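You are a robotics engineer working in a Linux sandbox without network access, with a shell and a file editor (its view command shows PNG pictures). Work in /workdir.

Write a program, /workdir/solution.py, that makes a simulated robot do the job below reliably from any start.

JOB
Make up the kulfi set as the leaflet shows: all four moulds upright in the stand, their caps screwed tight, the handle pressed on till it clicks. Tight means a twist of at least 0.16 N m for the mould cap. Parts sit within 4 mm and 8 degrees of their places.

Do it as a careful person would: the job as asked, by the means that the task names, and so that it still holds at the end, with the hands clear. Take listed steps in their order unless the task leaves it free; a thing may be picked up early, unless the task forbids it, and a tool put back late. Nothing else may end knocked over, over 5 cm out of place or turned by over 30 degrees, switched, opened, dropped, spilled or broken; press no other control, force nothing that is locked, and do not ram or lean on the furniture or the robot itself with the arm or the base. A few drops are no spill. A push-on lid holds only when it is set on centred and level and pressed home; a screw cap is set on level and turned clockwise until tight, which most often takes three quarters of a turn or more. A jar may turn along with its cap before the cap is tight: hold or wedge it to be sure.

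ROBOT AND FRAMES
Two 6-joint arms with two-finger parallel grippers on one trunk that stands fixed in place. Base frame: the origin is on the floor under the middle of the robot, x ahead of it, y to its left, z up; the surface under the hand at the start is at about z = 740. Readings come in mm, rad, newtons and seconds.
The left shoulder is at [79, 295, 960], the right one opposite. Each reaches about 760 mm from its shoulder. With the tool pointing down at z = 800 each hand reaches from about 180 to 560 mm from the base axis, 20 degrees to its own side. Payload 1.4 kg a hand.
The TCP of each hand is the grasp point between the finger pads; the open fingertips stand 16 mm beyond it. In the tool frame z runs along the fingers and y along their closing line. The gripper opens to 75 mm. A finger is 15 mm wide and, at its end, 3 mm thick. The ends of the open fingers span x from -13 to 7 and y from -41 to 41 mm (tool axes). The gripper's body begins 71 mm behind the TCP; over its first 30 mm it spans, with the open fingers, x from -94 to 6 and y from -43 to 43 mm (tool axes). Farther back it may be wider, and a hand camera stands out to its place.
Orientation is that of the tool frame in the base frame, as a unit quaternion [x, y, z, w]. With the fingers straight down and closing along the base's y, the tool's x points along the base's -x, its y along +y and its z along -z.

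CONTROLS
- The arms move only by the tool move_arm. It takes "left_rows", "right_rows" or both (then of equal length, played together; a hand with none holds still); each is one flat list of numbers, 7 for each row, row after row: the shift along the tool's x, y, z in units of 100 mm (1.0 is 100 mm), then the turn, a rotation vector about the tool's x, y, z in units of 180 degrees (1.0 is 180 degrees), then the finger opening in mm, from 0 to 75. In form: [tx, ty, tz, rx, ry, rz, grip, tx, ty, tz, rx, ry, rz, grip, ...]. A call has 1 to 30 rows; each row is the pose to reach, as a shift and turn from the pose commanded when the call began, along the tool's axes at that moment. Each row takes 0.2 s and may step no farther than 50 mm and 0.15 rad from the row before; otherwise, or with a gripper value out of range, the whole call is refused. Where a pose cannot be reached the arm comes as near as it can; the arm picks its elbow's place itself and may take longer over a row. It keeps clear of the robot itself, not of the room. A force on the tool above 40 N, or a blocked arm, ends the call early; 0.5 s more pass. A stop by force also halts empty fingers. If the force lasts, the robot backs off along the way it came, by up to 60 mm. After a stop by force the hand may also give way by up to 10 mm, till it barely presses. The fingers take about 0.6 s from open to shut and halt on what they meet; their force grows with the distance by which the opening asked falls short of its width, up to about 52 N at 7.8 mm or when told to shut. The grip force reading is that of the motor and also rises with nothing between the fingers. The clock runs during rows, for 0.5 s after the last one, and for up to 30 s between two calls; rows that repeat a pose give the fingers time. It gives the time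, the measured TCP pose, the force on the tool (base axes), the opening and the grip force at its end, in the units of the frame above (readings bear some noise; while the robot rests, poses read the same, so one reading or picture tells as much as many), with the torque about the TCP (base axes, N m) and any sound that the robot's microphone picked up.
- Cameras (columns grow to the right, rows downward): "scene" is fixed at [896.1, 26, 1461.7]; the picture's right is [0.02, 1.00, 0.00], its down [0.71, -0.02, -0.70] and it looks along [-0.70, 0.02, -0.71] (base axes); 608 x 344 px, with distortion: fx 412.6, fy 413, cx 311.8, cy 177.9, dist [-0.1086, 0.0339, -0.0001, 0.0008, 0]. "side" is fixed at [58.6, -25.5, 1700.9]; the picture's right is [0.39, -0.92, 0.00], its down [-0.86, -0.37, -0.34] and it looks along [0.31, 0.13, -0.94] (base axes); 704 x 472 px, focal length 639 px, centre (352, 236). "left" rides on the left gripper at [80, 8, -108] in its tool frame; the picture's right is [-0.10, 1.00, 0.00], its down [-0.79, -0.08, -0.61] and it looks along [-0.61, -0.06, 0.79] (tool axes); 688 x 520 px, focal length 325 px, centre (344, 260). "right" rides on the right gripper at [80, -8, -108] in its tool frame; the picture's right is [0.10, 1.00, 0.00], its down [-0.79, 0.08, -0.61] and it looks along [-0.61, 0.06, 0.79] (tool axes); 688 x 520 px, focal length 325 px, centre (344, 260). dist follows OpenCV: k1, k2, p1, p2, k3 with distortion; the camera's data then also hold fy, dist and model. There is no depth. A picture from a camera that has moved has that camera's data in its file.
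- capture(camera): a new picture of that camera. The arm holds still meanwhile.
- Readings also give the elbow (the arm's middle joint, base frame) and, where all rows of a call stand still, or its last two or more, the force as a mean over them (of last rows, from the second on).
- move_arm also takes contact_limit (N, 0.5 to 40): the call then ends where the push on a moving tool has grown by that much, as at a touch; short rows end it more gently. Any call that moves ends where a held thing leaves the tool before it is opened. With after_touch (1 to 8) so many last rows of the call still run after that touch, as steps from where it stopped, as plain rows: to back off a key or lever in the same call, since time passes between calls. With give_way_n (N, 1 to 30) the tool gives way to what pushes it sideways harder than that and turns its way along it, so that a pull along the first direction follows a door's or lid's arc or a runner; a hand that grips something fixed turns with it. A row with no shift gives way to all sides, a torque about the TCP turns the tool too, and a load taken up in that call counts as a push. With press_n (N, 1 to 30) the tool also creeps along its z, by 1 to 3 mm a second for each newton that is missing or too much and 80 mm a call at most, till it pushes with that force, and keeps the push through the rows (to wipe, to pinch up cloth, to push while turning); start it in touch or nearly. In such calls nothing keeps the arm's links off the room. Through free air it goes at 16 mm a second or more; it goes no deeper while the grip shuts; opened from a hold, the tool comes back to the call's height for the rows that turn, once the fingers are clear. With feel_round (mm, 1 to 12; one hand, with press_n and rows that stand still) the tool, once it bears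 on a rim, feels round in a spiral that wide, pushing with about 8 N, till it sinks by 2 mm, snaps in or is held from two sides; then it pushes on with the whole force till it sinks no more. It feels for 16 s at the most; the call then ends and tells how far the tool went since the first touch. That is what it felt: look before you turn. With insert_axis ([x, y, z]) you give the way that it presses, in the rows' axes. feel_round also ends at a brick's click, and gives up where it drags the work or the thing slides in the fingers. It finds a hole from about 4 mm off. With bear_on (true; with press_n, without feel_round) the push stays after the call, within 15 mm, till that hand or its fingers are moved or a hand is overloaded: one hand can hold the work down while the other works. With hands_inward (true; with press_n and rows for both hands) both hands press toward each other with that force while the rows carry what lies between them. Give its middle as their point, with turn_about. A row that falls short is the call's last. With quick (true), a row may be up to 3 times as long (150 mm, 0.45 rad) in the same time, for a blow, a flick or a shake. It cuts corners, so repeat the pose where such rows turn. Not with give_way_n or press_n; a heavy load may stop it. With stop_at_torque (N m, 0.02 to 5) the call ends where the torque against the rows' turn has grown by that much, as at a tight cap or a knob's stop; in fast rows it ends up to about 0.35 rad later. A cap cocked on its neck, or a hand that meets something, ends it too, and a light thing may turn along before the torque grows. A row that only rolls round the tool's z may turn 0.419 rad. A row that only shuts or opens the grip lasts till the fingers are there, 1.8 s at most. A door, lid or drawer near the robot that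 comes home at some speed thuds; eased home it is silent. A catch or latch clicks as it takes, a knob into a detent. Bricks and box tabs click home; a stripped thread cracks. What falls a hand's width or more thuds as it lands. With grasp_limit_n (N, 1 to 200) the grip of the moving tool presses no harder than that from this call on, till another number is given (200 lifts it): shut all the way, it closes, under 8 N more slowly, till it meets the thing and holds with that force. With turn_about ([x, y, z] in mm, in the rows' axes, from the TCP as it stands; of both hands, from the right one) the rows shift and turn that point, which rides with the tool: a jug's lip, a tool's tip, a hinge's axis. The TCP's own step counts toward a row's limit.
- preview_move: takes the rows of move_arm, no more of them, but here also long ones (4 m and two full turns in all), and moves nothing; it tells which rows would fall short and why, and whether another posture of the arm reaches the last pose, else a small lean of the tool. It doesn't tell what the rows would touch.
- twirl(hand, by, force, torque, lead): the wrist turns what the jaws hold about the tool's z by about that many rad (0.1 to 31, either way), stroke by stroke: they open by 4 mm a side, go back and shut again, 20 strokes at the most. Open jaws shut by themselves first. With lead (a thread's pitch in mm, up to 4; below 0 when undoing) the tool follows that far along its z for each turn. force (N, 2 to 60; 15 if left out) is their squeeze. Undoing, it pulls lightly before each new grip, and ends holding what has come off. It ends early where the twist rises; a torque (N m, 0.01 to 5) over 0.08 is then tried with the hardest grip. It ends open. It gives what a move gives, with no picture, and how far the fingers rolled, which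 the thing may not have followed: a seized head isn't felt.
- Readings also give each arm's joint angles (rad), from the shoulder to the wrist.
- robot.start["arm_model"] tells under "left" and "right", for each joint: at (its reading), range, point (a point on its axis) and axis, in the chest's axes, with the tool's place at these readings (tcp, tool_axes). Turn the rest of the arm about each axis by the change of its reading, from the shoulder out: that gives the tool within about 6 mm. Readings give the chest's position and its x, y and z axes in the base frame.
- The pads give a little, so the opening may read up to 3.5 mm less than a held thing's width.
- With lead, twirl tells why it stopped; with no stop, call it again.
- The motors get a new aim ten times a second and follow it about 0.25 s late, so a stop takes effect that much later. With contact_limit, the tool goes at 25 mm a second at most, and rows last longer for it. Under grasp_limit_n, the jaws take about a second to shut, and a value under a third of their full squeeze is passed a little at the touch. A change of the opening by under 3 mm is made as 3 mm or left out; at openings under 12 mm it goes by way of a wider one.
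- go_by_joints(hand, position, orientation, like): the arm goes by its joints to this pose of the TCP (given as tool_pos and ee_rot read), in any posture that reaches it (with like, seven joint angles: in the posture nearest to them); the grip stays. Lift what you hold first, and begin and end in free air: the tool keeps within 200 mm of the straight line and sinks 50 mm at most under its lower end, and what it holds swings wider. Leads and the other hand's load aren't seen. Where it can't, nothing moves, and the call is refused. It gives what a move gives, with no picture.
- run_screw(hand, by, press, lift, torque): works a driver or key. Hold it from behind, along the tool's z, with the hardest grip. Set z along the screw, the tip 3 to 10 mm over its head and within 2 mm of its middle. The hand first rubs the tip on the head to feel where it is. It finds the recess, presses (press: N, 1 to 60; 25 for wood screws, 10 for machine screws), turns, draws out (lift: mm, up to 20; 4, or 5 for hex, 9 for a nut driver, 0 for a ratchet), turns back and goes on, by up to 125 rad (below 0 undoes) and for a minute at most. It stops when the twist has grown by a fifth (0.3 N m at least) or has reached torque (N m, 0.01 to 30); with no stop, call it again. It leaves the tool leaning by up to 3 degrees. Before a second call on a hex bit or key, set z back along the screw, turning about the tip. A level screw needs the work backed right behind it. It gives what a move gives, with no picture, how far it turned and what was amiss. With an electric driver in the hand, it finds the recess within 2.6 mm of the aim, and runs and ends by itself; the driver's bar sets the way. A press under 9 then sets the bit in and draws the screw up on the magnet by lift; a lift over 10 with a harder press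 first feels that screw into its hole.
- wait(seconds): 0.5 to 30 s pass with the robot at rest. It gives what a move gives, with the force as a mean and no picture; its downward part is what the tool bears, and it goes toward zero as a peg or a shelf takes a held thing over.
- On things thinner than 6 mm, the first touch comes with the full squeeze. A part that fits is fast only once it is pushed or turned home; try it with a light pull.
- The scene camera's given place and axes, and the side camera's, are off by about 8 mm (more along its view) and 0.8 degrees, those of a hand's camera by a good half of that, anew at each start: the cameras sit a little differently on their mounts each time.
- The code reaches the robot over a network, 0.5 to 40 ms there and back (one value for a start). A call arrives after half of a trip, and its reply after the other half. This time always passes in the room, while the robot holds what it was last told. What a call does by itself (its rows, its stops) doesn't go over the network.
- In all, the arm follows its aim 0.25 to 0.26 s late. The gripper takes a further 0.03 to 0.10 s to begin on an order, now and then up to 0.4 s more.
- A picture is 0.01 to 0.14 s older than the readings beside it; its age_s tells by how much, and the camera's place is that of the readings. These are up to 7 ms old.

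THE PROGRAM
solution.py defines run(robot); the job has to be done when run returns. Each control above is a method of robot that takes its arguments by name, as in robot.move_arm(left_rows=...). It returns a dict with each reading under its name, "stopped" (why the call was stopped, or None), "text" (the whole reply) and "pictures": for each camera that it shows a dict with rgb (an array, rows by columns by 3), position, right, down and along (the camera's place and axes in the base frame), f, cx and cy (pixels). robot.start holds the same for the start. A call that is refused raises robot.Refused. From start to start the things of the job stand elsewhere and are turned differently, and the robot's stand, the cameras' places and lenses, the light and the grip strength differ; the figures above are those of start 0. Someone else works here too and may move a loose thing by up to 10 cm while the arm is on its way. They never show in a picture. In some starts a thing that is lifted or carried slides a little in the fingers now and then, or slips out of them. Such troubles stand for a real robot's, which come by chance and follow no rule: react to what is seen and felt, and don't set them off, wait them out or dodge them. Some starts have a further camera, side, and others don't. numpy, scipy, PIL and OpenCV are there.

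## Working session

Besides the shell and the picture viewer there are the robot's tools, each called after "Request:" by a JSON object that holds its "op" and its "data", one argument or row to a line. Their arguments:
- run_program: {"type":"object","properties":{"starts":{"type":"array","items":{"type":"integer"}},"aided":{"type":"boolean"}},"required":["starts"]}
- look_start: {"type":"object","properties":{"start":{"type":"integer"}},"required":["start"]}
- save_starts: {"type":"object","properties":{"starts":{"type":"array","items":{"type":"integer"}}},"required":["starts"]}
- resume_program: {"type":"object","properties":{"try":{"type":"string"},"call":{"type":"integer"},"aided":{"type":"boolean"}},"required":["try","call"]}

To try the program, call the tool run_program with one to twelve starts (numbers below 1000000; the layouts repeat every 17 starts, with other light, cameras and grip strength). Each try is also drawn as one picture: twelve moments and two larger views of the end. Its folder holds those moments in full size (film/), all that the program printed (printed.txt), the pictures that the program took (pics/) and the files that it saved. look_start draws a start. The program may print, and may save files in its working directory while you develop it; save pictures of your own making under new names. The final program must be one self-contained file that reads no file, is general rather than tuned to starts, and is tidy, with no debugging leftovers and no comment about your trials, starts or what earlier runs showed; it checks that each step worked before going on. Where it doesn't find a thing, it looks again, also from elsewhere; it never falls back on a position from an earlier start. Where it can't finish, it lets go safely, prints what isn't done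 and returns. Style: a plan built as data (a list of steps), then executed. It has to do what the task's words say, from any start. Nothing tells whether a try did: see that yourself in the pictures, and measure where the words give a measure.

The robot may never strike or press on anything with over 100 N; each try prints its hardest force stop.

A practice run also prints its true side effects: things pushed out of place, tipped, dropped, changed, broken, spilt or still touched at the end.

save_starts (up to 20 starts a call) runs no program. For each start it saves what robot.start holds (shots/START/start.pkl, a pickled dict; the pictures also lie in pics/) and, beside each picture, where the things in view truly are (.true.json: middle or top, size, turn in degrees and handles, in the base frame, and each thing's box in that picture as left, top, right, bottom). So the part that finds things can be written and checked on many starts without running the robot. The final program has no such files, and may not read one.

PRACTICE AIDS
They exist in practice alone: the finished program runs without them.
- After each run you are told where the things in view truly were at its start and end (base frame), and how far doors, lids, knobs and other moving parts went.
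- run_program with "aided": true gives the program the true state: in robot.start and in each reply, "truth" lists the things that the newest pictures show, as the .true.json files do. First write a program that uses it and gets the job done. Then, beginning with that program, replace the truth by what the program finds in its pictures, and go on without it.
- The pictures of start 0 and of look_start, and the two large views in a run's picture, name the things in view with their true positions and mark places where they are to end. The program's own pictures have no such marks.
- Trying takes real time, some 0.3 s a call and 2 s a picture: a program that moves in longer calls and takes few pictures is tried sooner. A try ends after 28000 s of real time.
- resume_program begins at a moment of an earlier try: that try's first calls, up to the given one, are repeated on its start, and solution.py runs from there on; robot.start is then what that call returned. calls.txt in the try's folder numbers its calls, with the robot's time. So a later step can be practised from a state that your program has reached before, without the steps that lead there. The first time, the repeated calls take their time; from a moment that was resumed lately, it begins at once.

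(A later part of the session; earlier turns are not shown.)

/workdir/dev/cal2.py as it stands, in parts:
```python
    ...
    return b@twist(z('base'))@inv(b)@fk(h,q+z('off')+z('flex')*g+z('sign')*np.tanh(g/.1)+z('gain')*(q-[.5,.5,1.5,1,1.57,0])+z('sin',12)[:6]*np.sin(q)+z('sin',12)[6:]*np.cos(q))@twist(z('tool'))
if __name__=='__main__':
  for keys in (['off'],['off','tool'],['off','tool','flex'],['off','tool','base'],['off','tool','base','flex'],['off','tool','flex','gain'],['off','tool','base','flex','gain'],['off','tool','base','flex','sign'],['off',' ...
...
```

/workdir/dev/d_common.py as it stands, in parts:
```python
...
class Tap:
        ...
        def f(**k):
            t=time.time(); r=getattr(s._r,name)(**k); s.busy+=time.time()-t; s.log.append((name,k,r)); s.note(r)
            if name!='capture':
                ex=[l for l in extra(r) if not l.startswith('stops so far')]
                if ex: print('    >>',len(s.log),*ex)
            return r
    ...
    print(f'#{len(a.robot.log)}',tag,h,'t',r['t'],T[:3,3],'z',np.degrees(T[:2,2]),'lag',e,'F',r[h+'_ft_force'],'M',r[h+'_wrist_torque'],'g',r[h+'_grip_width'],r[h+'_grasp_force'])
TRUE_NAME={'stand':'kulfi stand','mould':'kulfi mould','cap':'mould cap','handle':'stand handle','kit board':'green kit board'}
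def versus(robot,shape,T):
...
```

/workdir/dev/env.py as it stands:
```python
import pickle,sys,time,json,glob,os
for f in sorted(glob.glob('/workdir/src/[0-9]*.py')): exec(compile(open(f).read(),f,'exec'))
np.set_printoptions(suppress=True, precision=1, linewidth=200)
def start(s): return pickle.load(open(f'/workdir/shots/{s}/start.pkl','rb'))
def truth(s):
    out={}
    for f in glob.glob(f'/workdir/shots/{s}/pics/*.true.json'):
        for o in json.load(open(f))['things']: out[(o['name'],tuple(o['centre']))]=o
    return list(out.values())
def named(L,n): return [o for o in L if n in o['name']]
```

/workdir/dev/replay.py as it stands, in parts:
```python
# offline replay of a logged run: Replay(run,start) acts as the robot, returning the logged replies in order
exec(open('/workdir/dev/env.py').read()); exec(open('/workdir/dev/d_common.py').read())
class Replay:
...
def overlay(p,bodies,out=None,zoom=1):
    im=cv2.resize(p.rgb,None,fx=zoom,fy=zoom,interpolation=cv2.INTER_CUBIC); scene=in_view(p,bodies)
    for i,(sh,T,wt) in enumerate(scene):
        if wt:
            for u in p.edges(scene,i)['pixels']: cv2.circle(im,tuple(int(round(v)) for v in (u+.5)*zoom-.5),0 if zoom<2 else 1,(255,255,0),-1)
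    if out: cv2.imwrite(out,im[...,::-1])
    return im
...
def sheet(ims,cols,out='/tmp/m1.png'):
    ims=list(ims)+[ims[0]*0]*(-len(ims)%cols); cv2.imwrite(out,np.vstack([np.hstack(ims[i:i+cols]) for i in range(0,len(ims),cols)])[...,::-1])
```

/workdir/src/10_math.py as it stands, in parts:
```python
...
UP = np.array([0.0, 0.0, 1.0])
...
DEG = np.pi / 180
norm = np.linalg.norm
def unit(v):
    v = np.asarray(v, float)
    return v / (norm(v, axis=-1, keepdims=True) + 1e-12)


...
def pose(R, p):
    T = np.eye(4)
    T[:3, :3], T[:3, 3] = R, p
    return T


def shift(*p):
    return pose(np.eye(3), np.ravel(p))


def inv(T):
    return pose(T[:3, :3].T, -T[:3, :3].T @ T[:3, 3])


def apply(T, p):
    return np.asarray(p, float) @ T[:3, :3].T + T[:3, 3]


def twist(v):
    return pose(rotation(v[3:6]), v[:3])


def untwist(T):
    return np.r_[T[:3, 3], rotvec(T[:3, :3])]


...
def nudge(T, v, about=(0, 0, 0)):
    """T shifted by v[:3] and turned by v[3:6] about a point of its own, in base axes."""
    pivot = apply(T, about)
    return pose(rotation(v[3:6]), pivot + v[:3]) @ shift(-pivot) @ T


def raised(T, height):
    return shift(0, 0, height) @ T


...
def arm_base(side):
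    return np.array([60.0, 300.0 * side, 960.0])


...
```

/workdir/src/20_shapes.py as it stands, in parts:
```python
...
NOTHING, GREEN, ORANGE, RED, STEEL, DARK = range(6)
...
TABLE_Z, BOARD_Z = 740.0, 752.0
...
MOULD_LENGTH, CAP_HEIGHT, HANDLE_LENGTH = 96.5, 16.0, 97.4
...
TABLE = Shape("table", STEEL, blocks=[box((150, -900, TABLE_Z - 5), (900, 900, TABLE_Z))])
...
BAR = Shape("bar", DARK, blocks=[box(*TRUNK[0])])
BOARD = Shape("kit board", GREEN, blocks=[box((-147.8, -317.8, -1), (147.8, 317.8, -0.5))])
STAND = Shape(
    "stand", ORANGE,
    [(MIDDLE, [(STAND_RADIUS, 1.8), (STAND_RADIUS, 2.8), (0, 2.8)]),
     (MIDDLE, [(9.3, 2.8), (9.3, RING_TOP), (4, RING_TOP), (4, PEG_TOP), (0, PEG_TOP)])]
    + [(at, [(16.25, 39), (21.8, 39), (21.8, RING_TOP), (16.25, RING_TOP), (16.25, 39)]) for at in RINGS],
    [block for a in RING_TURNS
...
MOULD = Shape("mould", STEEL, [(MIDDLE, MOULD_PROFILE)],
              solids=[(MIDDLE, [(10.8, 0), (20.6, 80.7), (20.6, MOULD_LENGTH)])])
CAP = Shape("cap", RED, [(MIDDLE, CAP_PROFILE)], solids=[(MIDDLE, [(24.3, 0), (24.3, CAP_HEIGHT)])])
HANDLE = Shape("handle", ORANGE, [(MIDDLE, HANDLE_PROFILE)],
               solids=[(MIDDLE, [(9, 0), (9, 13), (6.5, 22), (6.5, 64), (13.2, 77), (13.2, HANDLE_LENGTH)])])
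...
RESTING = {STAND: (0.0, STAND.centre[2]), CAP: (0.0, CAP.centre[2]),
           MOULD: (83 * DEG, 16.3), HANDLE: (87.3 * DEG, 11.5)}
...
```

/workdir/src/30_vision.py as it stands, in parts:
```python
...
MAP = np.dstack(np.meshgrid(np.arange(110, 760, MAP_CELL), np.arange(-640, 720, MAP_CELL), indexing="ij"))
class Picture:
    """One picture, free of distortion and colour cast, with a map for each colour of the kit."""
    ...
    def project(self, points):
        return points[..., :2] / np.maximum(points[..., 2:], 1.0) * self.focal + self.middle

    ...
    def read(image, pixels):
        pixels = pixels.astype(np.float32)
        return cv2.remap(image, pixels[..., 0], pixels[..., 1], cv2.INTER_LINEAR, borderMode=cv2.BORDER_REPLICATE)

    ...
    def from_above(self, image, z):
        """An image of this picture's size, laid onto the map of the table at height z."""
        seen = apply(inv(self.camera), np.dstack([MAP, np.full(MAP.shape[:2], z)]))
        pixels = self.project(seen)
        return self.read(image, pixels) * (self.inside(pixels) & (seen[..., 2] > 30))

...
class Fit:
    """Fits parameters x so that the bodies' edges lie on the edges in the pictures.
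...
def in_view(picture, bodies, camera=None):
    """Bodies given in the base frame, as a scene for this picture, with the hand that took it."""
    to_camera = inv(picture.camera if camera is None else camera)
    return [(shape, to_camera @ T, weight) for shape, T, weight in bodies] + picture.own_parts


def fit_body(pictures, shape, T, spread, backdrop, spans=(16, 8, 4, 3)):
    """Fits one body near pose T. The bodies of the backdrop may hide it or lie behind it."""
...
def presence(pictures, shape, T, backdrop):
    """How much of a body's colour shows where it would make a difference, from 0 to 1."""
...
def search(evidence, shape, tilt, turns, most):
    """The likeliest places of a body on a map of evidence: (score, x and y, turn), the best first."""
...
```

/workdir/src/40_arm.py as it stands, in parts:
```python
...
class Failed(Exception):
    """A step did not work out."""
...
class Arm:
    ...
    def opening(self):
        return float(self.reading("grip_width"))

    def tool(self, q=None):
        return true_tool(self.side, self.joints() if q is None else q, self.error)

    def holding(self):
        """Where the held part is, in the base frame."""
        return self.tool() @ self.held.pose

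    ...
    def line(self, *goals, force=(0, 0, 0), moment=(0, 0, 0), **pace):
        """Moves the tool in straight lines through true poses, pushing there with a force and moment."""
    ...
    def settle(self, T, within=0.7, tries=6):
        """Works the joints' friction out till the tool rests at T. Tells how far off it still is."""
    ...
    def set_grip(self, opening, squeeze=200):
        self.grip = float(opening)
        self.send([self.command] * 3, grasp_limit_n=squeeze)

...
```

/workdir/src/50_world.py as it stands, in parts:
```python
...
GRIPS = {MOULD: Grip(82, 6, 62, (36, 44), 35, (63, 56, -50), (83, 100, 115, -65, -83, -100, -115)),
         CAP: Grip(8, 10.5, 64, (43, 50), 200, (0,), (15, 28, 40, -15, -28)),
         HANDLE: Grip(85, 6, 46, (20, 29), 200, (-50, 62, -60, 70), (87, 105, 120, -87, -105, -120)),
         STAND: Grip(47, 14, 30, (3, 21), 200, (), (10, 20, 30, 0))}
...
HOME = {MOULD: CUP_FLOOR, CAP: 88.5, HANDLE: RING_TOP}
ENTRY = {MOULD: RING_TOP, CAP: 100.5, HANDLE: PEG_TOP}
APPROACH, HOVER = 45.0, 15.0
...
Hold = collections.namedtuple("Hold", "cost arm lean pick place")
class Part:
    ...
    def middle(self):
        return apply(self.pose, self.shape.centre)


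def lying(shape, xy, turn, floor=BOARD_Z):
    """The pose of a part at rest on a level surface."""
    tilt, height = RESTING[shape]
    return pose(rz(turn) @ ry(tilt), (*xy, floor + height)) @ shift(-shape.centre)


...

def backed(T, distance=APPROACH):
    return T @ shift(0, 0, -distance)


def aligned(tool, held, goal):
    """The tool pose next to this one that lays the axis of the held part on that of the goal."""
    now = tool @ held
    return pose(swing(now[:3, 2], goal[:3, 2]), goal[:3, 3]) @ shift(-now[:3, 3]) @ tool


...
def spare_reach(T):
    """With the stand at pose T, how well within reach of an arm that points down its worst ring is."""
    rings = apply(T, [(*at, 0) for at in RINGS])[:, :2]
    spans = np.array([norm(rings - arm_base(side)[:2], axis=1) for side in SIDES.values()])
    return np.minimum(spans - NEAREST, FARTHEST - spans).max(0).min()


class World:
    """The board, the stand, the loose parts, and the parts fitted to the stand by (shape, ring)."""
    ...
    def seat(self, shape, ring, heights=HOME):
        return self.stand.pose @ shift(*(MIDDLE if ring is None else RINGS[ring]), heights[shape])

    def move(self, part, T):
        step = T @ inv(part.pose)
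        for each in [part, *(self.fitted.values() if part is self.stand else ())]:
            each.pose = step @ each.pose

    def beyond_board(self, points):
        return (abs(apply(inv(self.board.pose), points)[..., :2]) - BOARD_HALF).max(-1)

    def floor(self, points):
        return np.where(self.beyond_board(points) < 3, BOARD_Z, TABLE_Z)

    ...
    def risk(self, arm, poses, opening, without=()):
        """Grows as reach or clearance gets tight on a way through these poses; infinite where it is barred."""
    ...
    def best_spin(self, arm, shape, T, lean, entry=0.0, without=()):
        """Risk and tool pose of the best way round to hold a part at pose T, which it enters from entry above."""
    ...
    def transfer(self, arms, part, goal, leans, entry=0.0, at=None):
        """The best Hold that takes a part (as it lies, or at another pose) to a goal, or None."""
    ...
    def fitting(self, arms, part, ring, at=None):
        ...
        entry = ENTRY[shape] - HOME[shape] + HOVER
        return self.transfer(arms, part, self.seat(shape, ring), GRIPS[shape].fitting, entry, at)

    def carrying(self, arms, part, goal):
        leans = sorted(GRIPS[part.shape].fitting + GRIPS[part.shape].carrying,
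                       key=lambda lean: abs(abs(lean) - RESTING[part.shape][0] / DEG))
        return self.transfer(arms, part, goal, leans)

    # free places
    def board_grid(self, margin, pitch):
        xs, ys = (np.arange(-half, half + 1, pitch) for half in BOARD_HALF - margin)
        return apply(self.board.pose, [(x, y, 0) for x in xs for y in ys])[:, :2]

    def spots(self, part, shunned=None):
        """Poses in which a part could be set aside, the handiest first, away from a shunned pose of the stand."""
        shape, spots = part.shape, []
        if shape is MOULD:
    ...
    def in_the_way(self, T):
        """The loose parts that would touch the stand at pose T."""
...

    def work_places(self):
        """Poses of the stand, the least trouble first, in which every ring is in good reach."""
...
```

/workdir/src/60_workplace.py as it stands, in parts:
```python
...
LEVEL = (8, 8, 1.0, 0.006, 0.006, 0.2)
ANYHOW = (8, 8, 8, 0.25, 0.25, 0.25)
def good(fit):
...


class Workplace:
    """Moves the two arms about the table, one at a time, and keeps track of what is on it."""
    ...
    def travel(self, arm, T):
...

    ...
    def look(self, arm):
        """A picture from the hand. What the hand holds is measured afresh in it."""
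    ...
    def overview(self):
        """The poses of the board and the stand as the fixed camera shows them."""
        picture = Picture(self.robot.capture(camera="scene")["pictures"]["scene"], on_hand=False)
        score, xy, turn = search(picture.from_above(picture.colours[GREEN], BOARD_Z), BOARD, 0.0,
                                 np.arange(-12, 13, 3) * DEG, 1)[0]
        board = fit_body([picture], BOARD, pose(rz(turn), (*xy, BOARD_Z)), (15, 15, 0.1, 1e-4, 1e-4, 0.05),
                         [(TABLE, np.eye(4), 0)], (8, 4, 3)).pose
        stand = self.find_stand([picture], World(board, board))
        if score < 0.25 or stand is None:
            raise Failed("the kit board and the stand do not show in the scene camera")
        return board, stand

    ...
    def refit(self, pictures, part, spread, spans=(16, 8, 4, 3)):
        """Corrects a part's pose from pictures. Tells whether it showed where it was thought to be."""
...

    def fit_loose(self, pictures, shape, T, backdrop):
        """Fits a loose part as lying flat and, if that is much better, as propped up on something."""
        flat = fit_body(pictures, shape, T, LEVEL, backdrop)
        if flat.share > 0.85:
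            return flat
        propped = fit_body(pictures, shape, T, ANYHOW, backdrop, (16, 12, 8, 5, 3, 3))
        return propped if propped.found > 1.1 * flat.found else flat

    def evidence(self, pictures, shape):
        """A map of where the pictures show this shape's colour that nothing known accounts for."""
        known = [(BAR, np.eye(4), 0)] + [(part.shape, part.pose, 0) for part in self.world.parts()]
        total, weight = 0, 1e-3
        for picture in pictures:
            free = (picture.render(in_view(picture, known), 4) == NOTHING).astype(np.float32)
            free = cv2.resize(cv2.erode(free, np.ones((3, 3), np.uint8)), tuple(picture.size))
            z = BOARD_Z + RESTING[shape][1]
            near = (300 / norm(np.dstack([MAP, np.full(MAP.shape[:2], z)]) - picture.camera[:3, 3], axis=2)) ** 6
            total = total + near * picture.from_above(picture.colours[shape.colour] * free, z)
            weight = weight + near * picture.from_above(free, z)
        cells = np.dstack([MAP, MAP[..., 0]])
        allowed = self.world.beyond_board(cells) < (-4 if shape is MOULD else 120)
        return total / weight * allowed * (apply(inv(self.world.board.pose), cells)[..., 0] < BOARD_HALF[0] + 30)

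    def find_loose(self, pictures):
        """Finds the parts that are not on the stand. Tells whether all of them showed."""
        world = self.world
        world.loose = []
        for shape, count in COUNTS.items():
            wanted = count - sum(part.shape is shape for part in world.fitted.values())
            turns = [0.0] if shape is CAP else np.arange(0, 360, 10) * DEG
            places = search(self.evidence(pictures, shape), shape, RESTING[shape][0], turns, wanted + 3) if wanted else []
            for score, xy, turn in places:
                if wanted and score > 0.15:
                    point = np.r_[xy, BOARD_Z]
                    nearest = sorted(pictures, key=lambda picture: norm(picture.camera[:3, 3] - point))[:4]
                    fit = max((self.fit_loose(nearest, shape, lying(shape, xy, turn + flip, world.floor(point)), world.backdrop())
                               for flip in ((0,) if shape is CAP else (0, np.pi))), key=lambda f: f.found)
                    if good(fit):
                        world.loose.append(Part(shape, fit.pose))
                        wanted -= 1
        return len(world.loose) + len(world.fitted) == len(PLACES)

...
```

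View /tmp/m1.png

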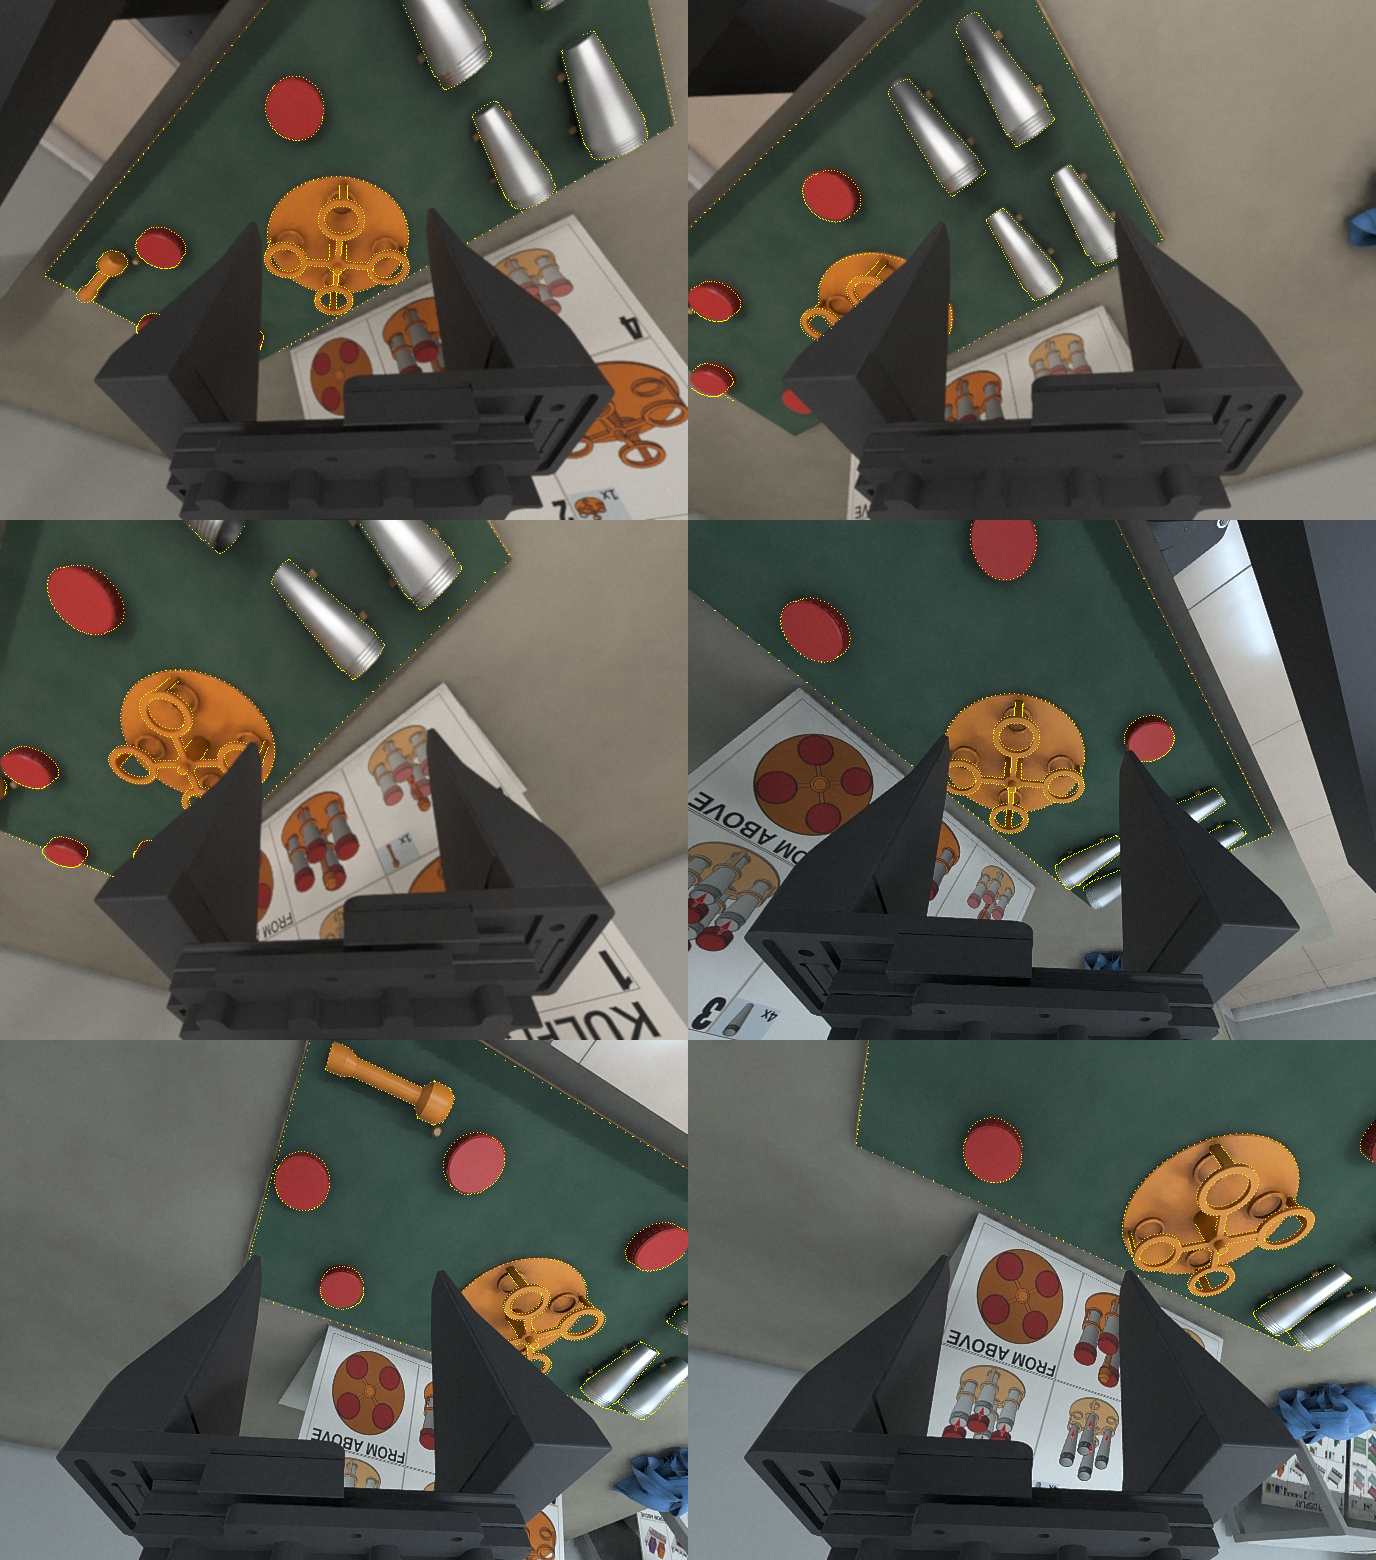

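```bash
cd /workdir; python3 - <<'E'
p='/workdir/src/60_workplace.py'; s=open(p).read()
a=s.index("    def fit_loose("); b=s.index("    def evidence(")
s=s[:a]+'''    def fit_loose(self, pictures, shape, xy, turn, *without):
        """Fits a loose part as lying flat and, at the board's edge or if that fits badly, as propped up."""
        world, backdrop = self.world, self.world.backdrop(*without)
        point = np.r_[xy, BOARD_Z]
        flat = fit_body(pictures, shape, lying(shape, xy, turn, world.floor(point)), LEVEL, backdrop)
        at_edge = -0.5 * shape.radius < world.beyond_board(point) < shape.radius + 5
        if flat.share > 0.65 and not at_edge:
            return flat
        outward = unit([world.beyond_board(point + step) - world.beyond_board(point) for step in np.eye(3)])
        tipped = nudge(lying(shape, xy, turn), np.r_[-3 * UP, 0.35 * np.cross(UP, outward)], shape.centre)
        propped = max((fit_body(pictures, shape, T, ANYHOW, backdrop, (16, 12, 8, 5, 3, 3)) for T in (flat.pose, tipped)),
                      key=lambda fit: fit.found)
        return propped if propped.found > 1.12 * flat.found else flat

'''+s[b:]
s=s.replace('''                    point = np.r_[xy, BOARD_Z]
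                    nearest = sorted(pictures, key=lambda picture: norm(picture.camera[:3, 3] - point))[:4]
                    fit = max((self.fit_loose(nearest, shape, lying(shape, xy, turn + flip, world.floor(point)), world.backdrop())
                               for flip in ((0,) if shape is CAP else (0, np.pi))), key=lambda f: f.found)
''','''                    nearest = sorted(pictures, key=lambda picture: norm(picture.camera[:2, 3] - xy))[:4]
                    fit = max((self.fit_loose(nearest, shape, xy, turn + flip)
                               for flip in ((0,) if shape is CAP else (0, np.pi))), key=lambda f: f.found)
''')
s=s.replace('''    def evidence(self''','''    def relocate(self, picture, part):
        """Corrects the pose of a loose part or the stand from a close picture, or fails if it has gone."""
        if part is self.world.stand:
            seen = self.refit([picture], part, LEVEL)
        else:
            turn = 0.0 if part.shape is CAP else np.arctan2(*part.pose[1::-1, 2])
            fit = self.fit_loose([picture], part.shape, part.middle()[:2], turn, part)
            seen, part.pose = good(fit), fit.pose
        if not seen:
            raise Failed(f"the {part.shape.name} is not where it was")

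    def evidence(self''')
open(p,'w').write(s)
E
cat > src/70_job.py <<'E'
# ---------------------------------------------------------------- the steps of the job

def spiral(T, radius, turns, wag=0.0):
    """Poses that wind out from T and in again, level, wagging clockwise and back about the vertical."""
    steps = np.linspace(0, 1, 8 * turns + 1)[1:]
    winding = zip(radius * np.minimum(steps / 0.8, (1 - steps) / 0.2), 2 * np.pi * turns * steps, steps)
    return [nudge(T, np.array([r * np.cos(a), r * np.sin(a), 0, 0, 0, -wag * np.sin(np.pi * s)])) for r, a, s in winding]


class Job(Workplace):
    """The steps. Each one checks its result and raises Failed if that is not as it should be."""

    # taking and leaving
    def take(self, part, plan):
        """Picks up a part with the Hold that plan() gives for it as it lies. Returns that Hold."""
        world, grip = self.world, GRIPS[part.shape]
        for _ in range(4):
            hold = plan()
            if not hold:
                raise Failed(f"no way to take the {part.shape.name} as it lies")
            arm, before = hold.arm, part.pose
            arm.grip = grip.opening
            self.travel(arm, backed(hold.pick))
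            self.relocate(self.look(arm), part)
            pick = part.pose @ inv(before) @ hold.pick
            change = untwist(inv(hold.pick) @ pick)
            if norm(change[:3]) < 8 and norm(change[3:]) < 0.15 and world.risk(arm, [pick], grip.opening, [part]) < np.inf:
                break
        else:
            raise Failed(f"the {part.shape.name} does not keep still")
        self.close_on(arm, pick, grip)
        arm.held = Part(part.shape, inv(arm.tool()) @ part.pose)
        if part in world.loose:
            world.loose.remove(part)
        return hold

    def close_on(self, arm, T, grip):
        """Brings the open fingers down round something and shuts them on it."""
        arm.line(backed(T, 22), rest=1)
        arm.settle(backed(T, 22), 1.5)
        arm.line(T, mm=10, rest=1)
        if arm.settle(T, 1.0, tries=3) > 3.5:
            raise Failed("the fingers came down on something")
        arm.set_grip(0, grip.squeeze)
        if not grip.widths[0] < arm.opening() < grip.widths[1]:
            raise Failed(f"the fingers shut on {arm.opening():.0f} mm")

    def lift(self, arm, height=50):
        arm.line(backed(arm.tool(), height), mm=20, rest=1)
        self.look(arm)

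    def let_go(self, arm, opening):
        """Takes the load off the arm, opens the fingers and draws them back."""
        T = arm.tool()
        arm.trim = np.zeros(6)
        arm.line(T, rest=1)
        arm.set_grip(opening)
        arm.held = None
        arm.line(backed(T), mm=20)

    def put_down(self, arm, tool, spot):
        """Sets the held part down at a pose on the table, with the tool about as given."""
        shape = arm.held.shape
        goal = lambda: aligned(tool, arm.held.pose, spot)
        self.travel(arm, raised(goal(), 35))
        self.look(arm)
        arm.line(raised(goal(), 12), rest=1)
        arm.settle(raised(goal(), 12), 1.2)
        arm.line(goal(), force=-1.5 * UP, mm=5, rest=1)
        part = Part(shape, arm.holding())
        if part.middle()[2] > apply(spot, shape.centre)[2] + 5:
            raise Failed(f"something is in the way of the {shape.name}")
        self.let_go(arm, GRIPS[shape].opening)
        self.world.loose.append(part)
        self.relocate(self.look(arm), part)

    def set_aside(self, part, suits=lambda spot: True, shunned=None):
        """Moves a loose part to the handiest free spot that suits. Tells whether there was one."""
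        world = self.world
        if all(world.best_spin(arm, part.shape, part.pose, lean, without=[part])[1] is None
               for arm in self.arms for lean in carrying_leans(part.shape)):
            return False
        for spot in world.spots(part, shunned)[:40]:
            plan = lambda: world.transfer(self.arms, part, spot, carrying_leans(part.shape))
            if suits(spot) and plan():
                hold = self.take(part, plan)
                self.lift(hold.arm)
                self.put_down(hold.arm, hold.place, spot)
                return True
        return False

    def fetch(self, shape, ring):
        """Picks up a part of this shape in a way that suits its place, first moving things if need be."""
        world = self.world
        for _ in range(4):
            parts = [part for part in world.loose if part.shape is shape]
            if not parts:
                raise Failed(f"no loose {shape.name} is to be seen")
            holds = [world.fitting(self.arms, part, ring) for part in parts]
            cost, part = min(((hold.cost if hold else np.inf, part) for hold, part in zip(holds, parts)),
                             key=lambda option: option[0])
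            if cost < 1.5 or not any(self.bring_nearer(part, ring, cost) for part in parts):
                if cost < np.inf:
                    hold = self.take(part, lambda: world.fitting(self.arms, part, ring))
                    self.lift(hold.arm)
                    return hold
                crowding = lambda other: min(norm(other.middle() - part.middle()) for part in parts)
                others = sorted((other for other in world.loose if other.shape is not shape), key=crowding)
                if not any(crowding(other) < 130 and self.set_aside(other) for other in others):
                    break
        raise Failed(f"no {shape.name} lies so that it can be taken")

    def bring_nearer(self, part, ring, cost):
        def suits(spot):
            hold = self.world.fitting(self.arms, part, ring, spot)
            return hold and hold.cost < min(cost - 0.5, 1.4)

        return self.set_aside(part, suits)

    # the stand
    def bring_stand(self):
        """Moves the stand, no farther than need be, so that each ring can be worked from above."""
        world, stand = self.world, self.world.stand
        if spare_reach(stand.pose) > 0:
            return
        for place in world.work_places()[:60:12]:
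            if all(self.set_aside(part, shunned=place) for part in world.in_the_way(place)):
                break
        else:
            raise Failed("there is no room for the stand within reach")
        hold = self.take(stand, lambda: world.transfer(self.arms, stand, place, GRIPS[STAND].carrying))
        arm, start = hold.arm, hold.arm.tool()
        end = shift(place[:3, 3] - stand.pose[:3, 3]) @ start
        arm.line(raised(start, 50), force=2.5 * UP, mm=10)
        arm.line(raised(end, 50), force=2.5 * UP, mm=15)
        arm.line(raised(end, 12), force=2.5 * UP, mm=10)
        arm.line(end, force=-1.0 * UP, mm=4, rest=1)
        world.move(stand, arm.holding())
        self.let_go(arm, GRIPS[STAND].opening)
        world.move(stand, lying(STAND, stand.pose[:2, 3], np.arctan2(*stand.pose[1::-1, 0])))
        self.relocate(self.look(arm), stand)

    # fitting parts
    def offer(self, hold, ring, height):
        """The tool's pose with the held part so high over the entry of its place."""
        held = hold.arm.held
        return aligned(hold.place, held.pose, raised(self.world.seat(held.shape, ring, ENTRY), height))

    def sunk(self, arm, ring):
        """How far the held part has gone in past the entry of its place."""
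        return self.world.seat(arm.held.shape, ring, ENTRY)[2, 3] - arm.holding()[2, 3]

    def feel_in(self, arm, T, ring, depth, searches, wag=0.0):
        """Pushes the held part down from T, and feels about in spirals (force, radius) till it is so deep."""
        for force, radius in searches:
            arm.line(*(spiral(T, radius, 3, wag) if radius else [T]), force=-force * UP, mm=5, rest=1)
            if self.sunk(arm, ring) > depth:
                return
        raise Failed(f"the {arm.held.shape.name} does not go in")

    def seat_mould(self, _):
        world = self.world
        ring = max((ring for ring in range(4) if (MOULD, ring) not in world.fitted),
                   key=lambda ring: norm(world.seat(MOULD, ring)[:3, 3] - arm_base(1)))
        hold = self.fetch(MOULD, ring)
        arm, depth = hold.arm, ENTRY[MOULD] - HOME[MOULD]
        self.travel(arm, self.offer(hold, ring, HOVER))
        for height in (8, -24):
            arm.line(self.offer(hold, ring, height), mm=10, rest=1)
            if arm.settle(self.offer(hold, ring, height), 1.2, tries=4) > 6:
                raise Failed("the mould does not enter its ring")
            self.relocate(self.look(arm), world.stand)
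        self.feel_in(arm, self.offer(hold, ring, -depth), ring, depth - 2.5, [(2, 0), (3, 3), (4, 6)])
        self.let_go(arm, 56)
        self.confirm(arm, MOULD, ring)

    def confirm(self, arm, shape, ring):
        """Checks that a part that was just let go stands in its place."""
        world, picture = self.world, self.look(arm)
        part = Part(shape, world.seat(shape, ring))
        if (presence([picture], shape, part.pose, world.backdrop()) or 0) < 0.6:
            raise Failed(f"the {shape.name} is not in its place")
        world.fitted[shape, ring] = part

    def set_cap(self, ring):
        world = self.world
        hold = self.fetch(CAP, ring)
        arm, mould = hold.arm, world.fitted[MOULD, ring]
        self.travel(arm, self.offer(hold, ring, 45))
        picture = self.look(arm)
        self.relocate(picture, world.stand)
        self.refit([picture], mould, (1.5, 1.5, 0.5, 0.03, 0.03, 1e-3), (8, 5, 3, 3))
        mouth = apply(mould.pose, (0, 0, MOULD_LENGTH)) - world.seat(CAP, ring)[:3, 3]
        over = lambda height: shift(*mouth[:2], 0) @ self.offer(hold, ring, height)
        arm.line(over(5), mm=15, rest=1)
        arm.settle(over(5), 0.6)
        self.feel_in(arm, over(-2), ring, 4.5, [(6, 0), (8, 3), (12, 6), (16, 9)], wag=0.35)
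        self.let_go(arm, 60)
        self.confirm(arm, CAP, ring)


E
python3 - <<'E'
p='/workdir/src/50_world.py'; s=open(p).read()
a=s.index("    def carrying(self"); b=s.index("    # free places")
s=s[:a]+s[b:]
s=s.replace('''def backed(T''','''def carrying_leans(shape):
    """All leans in which a part can be held, those first in which the tool comes down straightest."""
    grip = GRIPS[shape]
    return sorted(grip.fitting + grip.carrying, key=lambda lean: abs(abs(lean) - RESTING[shape][0] / DEG))


def backed(T''')
open(p,'w').write(s)
E
cat > /tmp/t.py <<'E'
# offline planning with true positions
exec(open('/workdir/dev/env.py').read())
def world_of(k,off=(0,0)):
    T=truth(k); o=np.r_[off,0]
    w=World(shift(np.r_[named(T,'board')[0]['centre'][:2],752]+o),shift(np.r_[named(T,'kulfi stand')[0]['centre'][:2],752]+o))
    for t in T:
        c=np.array(t['centre'])+o
        if t['name']=='kulfi mould': w.loose.append(Part(MOULD,lying(MOULD,c[:2],0)))
        if t['name']=='mould cap':
            P=lying(CAP,c[:2],0,c[2]-8); p=np.r_[c[:2],752]; out=unit([w.beyond_board(p+s)-w.beyond_board(p) for s in np.eye(3)])
            w.loose.append(Part(CAP,nudge(P,np.r_[0,0,0,t['tilt']*DEG*np.cross(UP,out)],CAP.centre)))
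    return w,named(T,'handle')[0]
class Dry(Job):
    def take(s,part,plan):
        h=plan(); assert h; print('   take',part.shape.name,part.middle()[:2],h.arm.name,h.lean,round(h.cost,2),end=';')
        if part in s.world.loose: s.world.loose.remove(part)
        s.part=part; return h
    def lift(s,a): pass
    def put_down(s,arm,tool,spot): s.world.loose.append(Part(s.part.shape,spot)); print(' -> aside',apply(spot,s.part.shape.centre)[:2])
if __name__=='__main__':
  for k in map(int,sys.argv[1:]):
    class R: start=start(k)
    j=Dry(R); w,h=world_of(k); j.world=w; t=time.time()
    p=Picture(R.start['pictures']['scene'],False); b=w.board.pose
    ev=p.from_above(p.colours[ORANGE],763)*(norm(MAP-h['centre'][:2],axis=2)<75); sc,xy,turn=search(ev,HANDLE,RESTING[HANDLE][0],np.arange(0,360,10)*DEG,1)[0]
    w.loose.append(Part(HANDLE,lying(HANDLE,h['centre'][:2],turn,h['centre'][2]-11.5)))
    print(k,'board',b[:2,3],'spare',spare_reach(w.stand.pose).round(),'handle',h['centre'],round(turn/DEG),len(w.loose))
    try:
        if spare_reach(w.stand.pose)<=0:
            pl=w.work_places()[0]; way=w.in_the_way(pl); print('   stand to',pl[:2,3],norm(pl[:2,3]-w.stand.pose[:2,3]).round(),[p.shape.name for p in way])
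            for p in way: print(j.set_aside(p,shunned=pl))
            hh=w.transfer(j.arms,w.stand,pl,GRIPS[STAND].carrying); print('   carry',hh and (hh.arm.name,hh.lean,round(hh.cost,2))); w.move(w.stand,pl)
        for ring in sorted(range(4),key=lambda r:-norm(w.seat(MOULD,r)[:3,3]-arm_base(1))): j.fetch(MOULD,ring); w.fitted[MOULD,ring]=Part(MOULD,w.seat(MOULD,ring)); print()
        for ring in range(4): j.fetch(CAP,ring); w.fitted[CAP,ring]=Part(CAP,w.seat(CAP,ring)); print()
        j.fetch(HANDLE,None); print()
    except Failed as e: print('  FAILED',e,[(p.shape.name,p.middle()) for p in w.loose])
    print('   time',round(time.time()-t))
E
cp /tmp/t.py dev/dry.py; python3 dev/dry.py 0 1 10 16 11 12
```

```text
0 board [365.  55.] spare -33.0 handle [266.0, -197.0, 763.0] 100 9
   stand to [363.2  11.2] 68.0 []
   carry ('left', 10, np.float64(0.05))
   take mould [298. 320.] left 63 0.02;
   take mould [298. 245.] left 63 0.03;
   take mould [433. 245.] left 83 0.0; -> aside [298.5 245. ]
   take mould [298.5 245. ] left 63 0.04;
   take mould [433. 320.] left 83 0.0; -> aside [298.5 245. ]
   take mould [298.5 245. ] left 63 0.15;
   take cap [ 289. -102.] left 0 0.26;
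   take cap [282. 121.] left 0 0.15;
   take cap [ 363. -234.] right 0 0.06;
   take cap [ 456. -157.] right 0 0.24;
   take handle [ 266. -197.] right 120 1.13; -> aside [ 363.1 -176.9]
   take handle [ 363.1 -176.9] right 70 0.91;
   time 5
1 board [465. 105.] spare -94.0 handle [362.0, 175.0, 763.0] 110 9
   stand to [415.2 149.2] 109.0 ['handle']
   take handle [362. 175.] left -87 0.24; -> aside [373.1  -6.9]
True
   carry ('left', 20, np.float64(0.1))
   take mould [398. 295.] left 83 0.3; -> aside [377.3 -92.7]
   take mould [377.3 -92.7] left 63 0.59;
   take mould [398. 370.] left 83 0.3; -> aside [377.3 -92.7]
   take mould [377.3 -92.7] left 63 0.65;
   take mould [533. 295.] left 100 0.6; -> aside [377.3 -92.7]
   take mould [377.3 -92.7] left 63 0.74;
   take mould [533. 370.] left 100 0.6; -> aside [377.3 -92.7]
   take mould [377.3 -92.7] left 63 0.77;
   take cap [ 519. -224.] right 0 0.12; -> aside [445.9 -54.1]
   take cap [445.9 -54.1] left 0 1.04;
   take cap [525. -47.] right 15 0.48; -> aside [445.9 -54.1]
   take cap [445.9 -54.1] left 0 0.92;
   take cap [ 433. -224.] right 0 0.11; -> aside [445.9 -54.1]
   take cap [445.9 -54.1] left 0 0.94;
   take cap [ 389. -133.] right 0 0.02; -> aside [ 355.9 -144.1]
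   take cap [ 355.9 -144.1] left 0 1.36;
   take handle [373.1  -6.9] left -87 0.32; -> aside [373.1  -6.9]
   take handle [373.1  -6.9] left 62 0.45;
   time 14
10 board [315.  55.] spare 7.0 handle [210.0, -12.0, 763.0] 120 9
   take mould [248. 320.] left 63 0.01;
   take mould [248. 245.] left 63 0.09;
   take mould [383. 245.] left 83 0.0; -> aside [287.3 217.3]
   take mould [287.3 217.3] left 63 1.2;
   take mould [383. 320.] left 83 0.0; -> aside [287.3 217.3]
   take mould [287.3 217.3] left 63 1.29;
   take cap [340. -69.] left 0 0.16;
   take cap [ 339. -154.] right 0 0.59;
   take cap [ 225. -203.] right -28 2.46; -> aside [ 325.9 -104.1]
   take cap [ 325.9 -104.1] right 0 0.15;
  FAILED no cap lies so that it can be taken [('cap', array([223.,  73., 760.])), ('handle', array([210., -12., 763.]))]
   time 7
16 board [315. -45.] spare 1.0 handle [433.0, -209.0, 763.0] 190 9
   take mould [248. 220.] left 63 0.02;
   take mould [248. 145.] left 63 0.02;
   take mould [383. 145.] left 83 1.08; -> aside [227.3  -2.7]
   take mould [227.3  -2.7] left 56 0.28;
   take mould [383. 220.] left 83 1.08; -> aside [227.3  -2.7]
   take mould [227.3  -2.7] left 56 0.29;
   take cap [ 356. -355.] right 0 0.34;
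   take cap [ 262. -322.] right 0 0.14;
  FAILED no cap lies so that it can be taken [('cap', array([ 482., -354.,  755.])), ('cap', array([ 220., -176.,  760.])), ('handle', array([ 433., -209.,  763.]))]
   time 4
11 board [415. -45.] spare -79.0 handle [421.0, -373.0, 757.0] 230 9
   stand to [365.2  -8.8] 106.0 ['cap']
   take cap [317. -82.] right 0 0.02; -> aside [ 305.9 -144.1]
True
   carry ('right', 10, np.float64(0.05))
   take mould [348. 220.] left 63 0.42;
   take mould [348. 145.] left 63 0.52;
   take mould [483. 145.] left 100 0.18; -> aside [348.5 145. ]
   take mould [348.5 145. ] left 63 0.52;
   take mould [483. 220.] left 100 0.18; -> aside [348.5 145. ]
   take mould [348.5 145. ] left 63 0.62;
   take cap [ 494. -291.] right 0 0.64;
   take cap [ 382. -184.] right 0 0.18;
   take cap [ 340. -329.] right 0 0.03;
   take cap [ 305.9 -144.1] right 0 0.23;
   take handle [ 421. -373.] right 62 0.26;
   time 7
12 board [465.   5.] spare -109.0 handle [428.0, -233.0, 763.0] 100 9Traceback (most recent call last):
  File "/workdir/dev/dry.py", line 30, in <module>
    pl=w.work_places()[0]; way=w.in_the_way(pl); print('   stand to',pl[:2,3],norm(pl[:2,3]-w.stand.pose[:2,3]).round(),[p.shape.name for p in way])
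       ~~~~~~~~~~~~~~~^^^
IndexError: list index out of range
```

```bash
cd /workdir; cat > /tmp/t.py <<'E'
exec(open('/workdir/dev/replay.py').read())
ims=[]
for k in range(17):
    st=start(k); T=truth(k); b=np.array(named(T,'board')[0]['centre'])
    p=Picture(st['pictures']['scene'],False)
    G=np.dstack(np.meshgrid(np.arange(-190,190,1.5),np.arange(-370,370,1.5),indexing='ij'))+b[:2]
    u=p.project(apply(inv(p.camera),np.dstack([G,np.full(G.shape[:2],755)])))
    im=np.clip(p.read(p.rgb,u)*1.5,0,255).astype(np.uint8); cv2.putText(im,str(k),(3,20),0,.7,(255,255,0),2); ims.append(im)
sheet(ims,3)
E
python3 /tmp/t.py
```

```text
(no output)
```

View /tmp/m1.png

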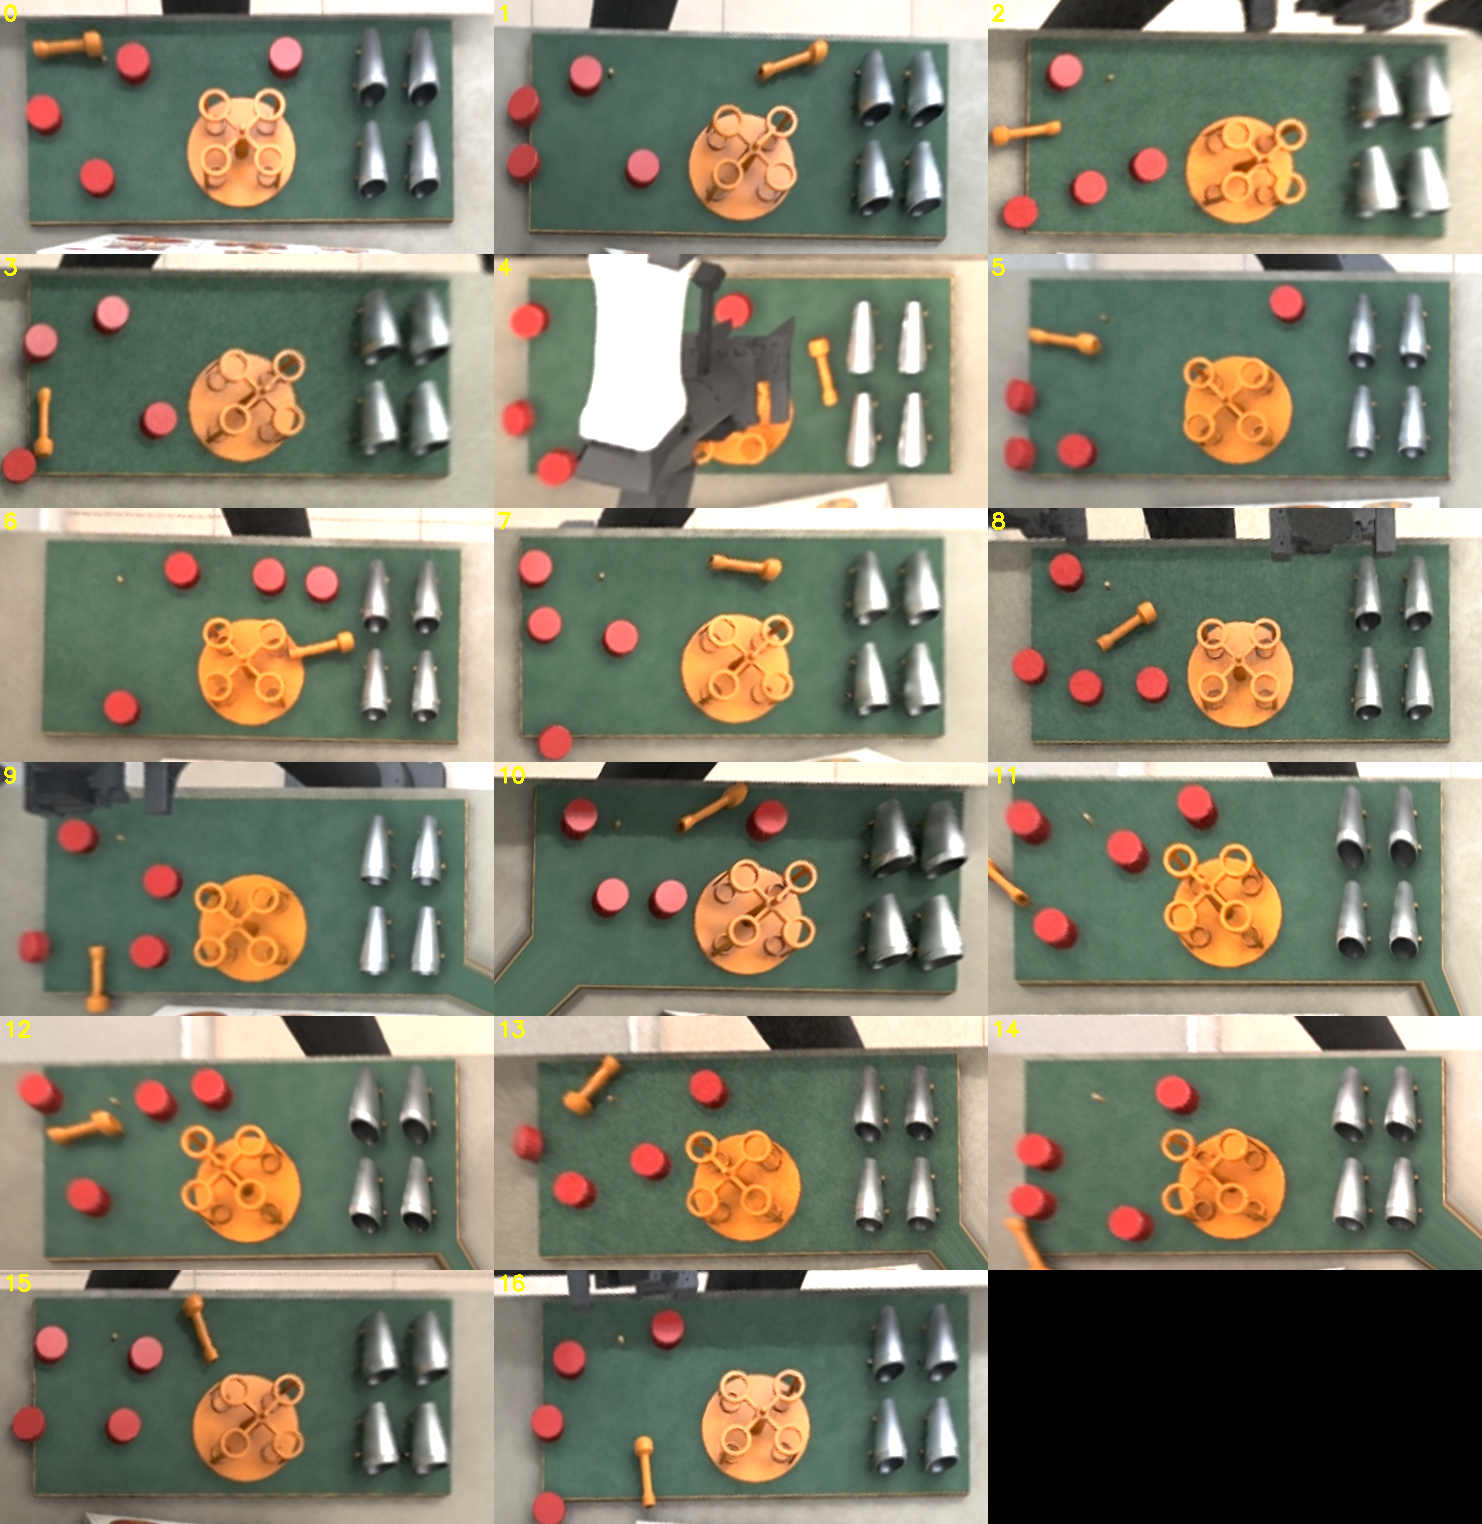

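```bash
cd /workdir; cat > /tmp/t.py <<'E'
exec(open('/workdir/dev/replay.py').read())
ims=[]
for k in (0,2,5,9,10,12,13,16,7):
    st=start(k); T=truth(k); b=np.array(named(T,'board')[0]['centre']); 
    class R:
        start=st
        def capture(s,camera): return s.start
    B,S=Workplace(R()).overview()
    p=Picture(st['pictures']['scene'],False)
    bodies=[(BOARD,shift(*b[:2],752),1),(STAND,shift(b[0]+50,b[1],752),1),(TABLE,np.eye(4),0)]
    f=Fit([p],lambda x:[in_view(p,bodies,p.camera@twist(x))],[8]*3+[.014]*3,(14,8,4,3)); p.camera=p.camera@twist(f.x)
    print(k,f.x[:3],np.degrees(f.x[3:]),round(f.share,2))
    ims.append(overlay(p,bodies+[(BAR,np.eye(4),1)]))
sheet(ims,3)
E
python3 /tmp/t.py
```

```text
0 [-2.3  4.4 -0.1] [-0.4  0.8  0.2] 0.85
2 [ -4.7   3.3 -11.8] [ 0.1 -0.7 -0.6] 0.85
5 [-6.7  3.7 -5.6] [ 0.1 -0.1 -0.4] 0.93
9 [-1.8 -4.3  0.4] [ 0.4  0.3 -0.7] 0.89
10 [-1.2  1.6 -1.6] [-0.5 -0.3 -0.9] 0.76
12 [10.3 -3.5 -2.6] [0.3 0.2 0.5] 0.91
13 [-2.6 -3.6  9.9] [0.5 0.5 0.5] 0.89
16 [-8.   3.4 -3.2] [-0.3 -0.6  1. ] 0.77
7 [2.3 0.8 6.5] [ 0.3  0.3 -0.1] 0.89
```

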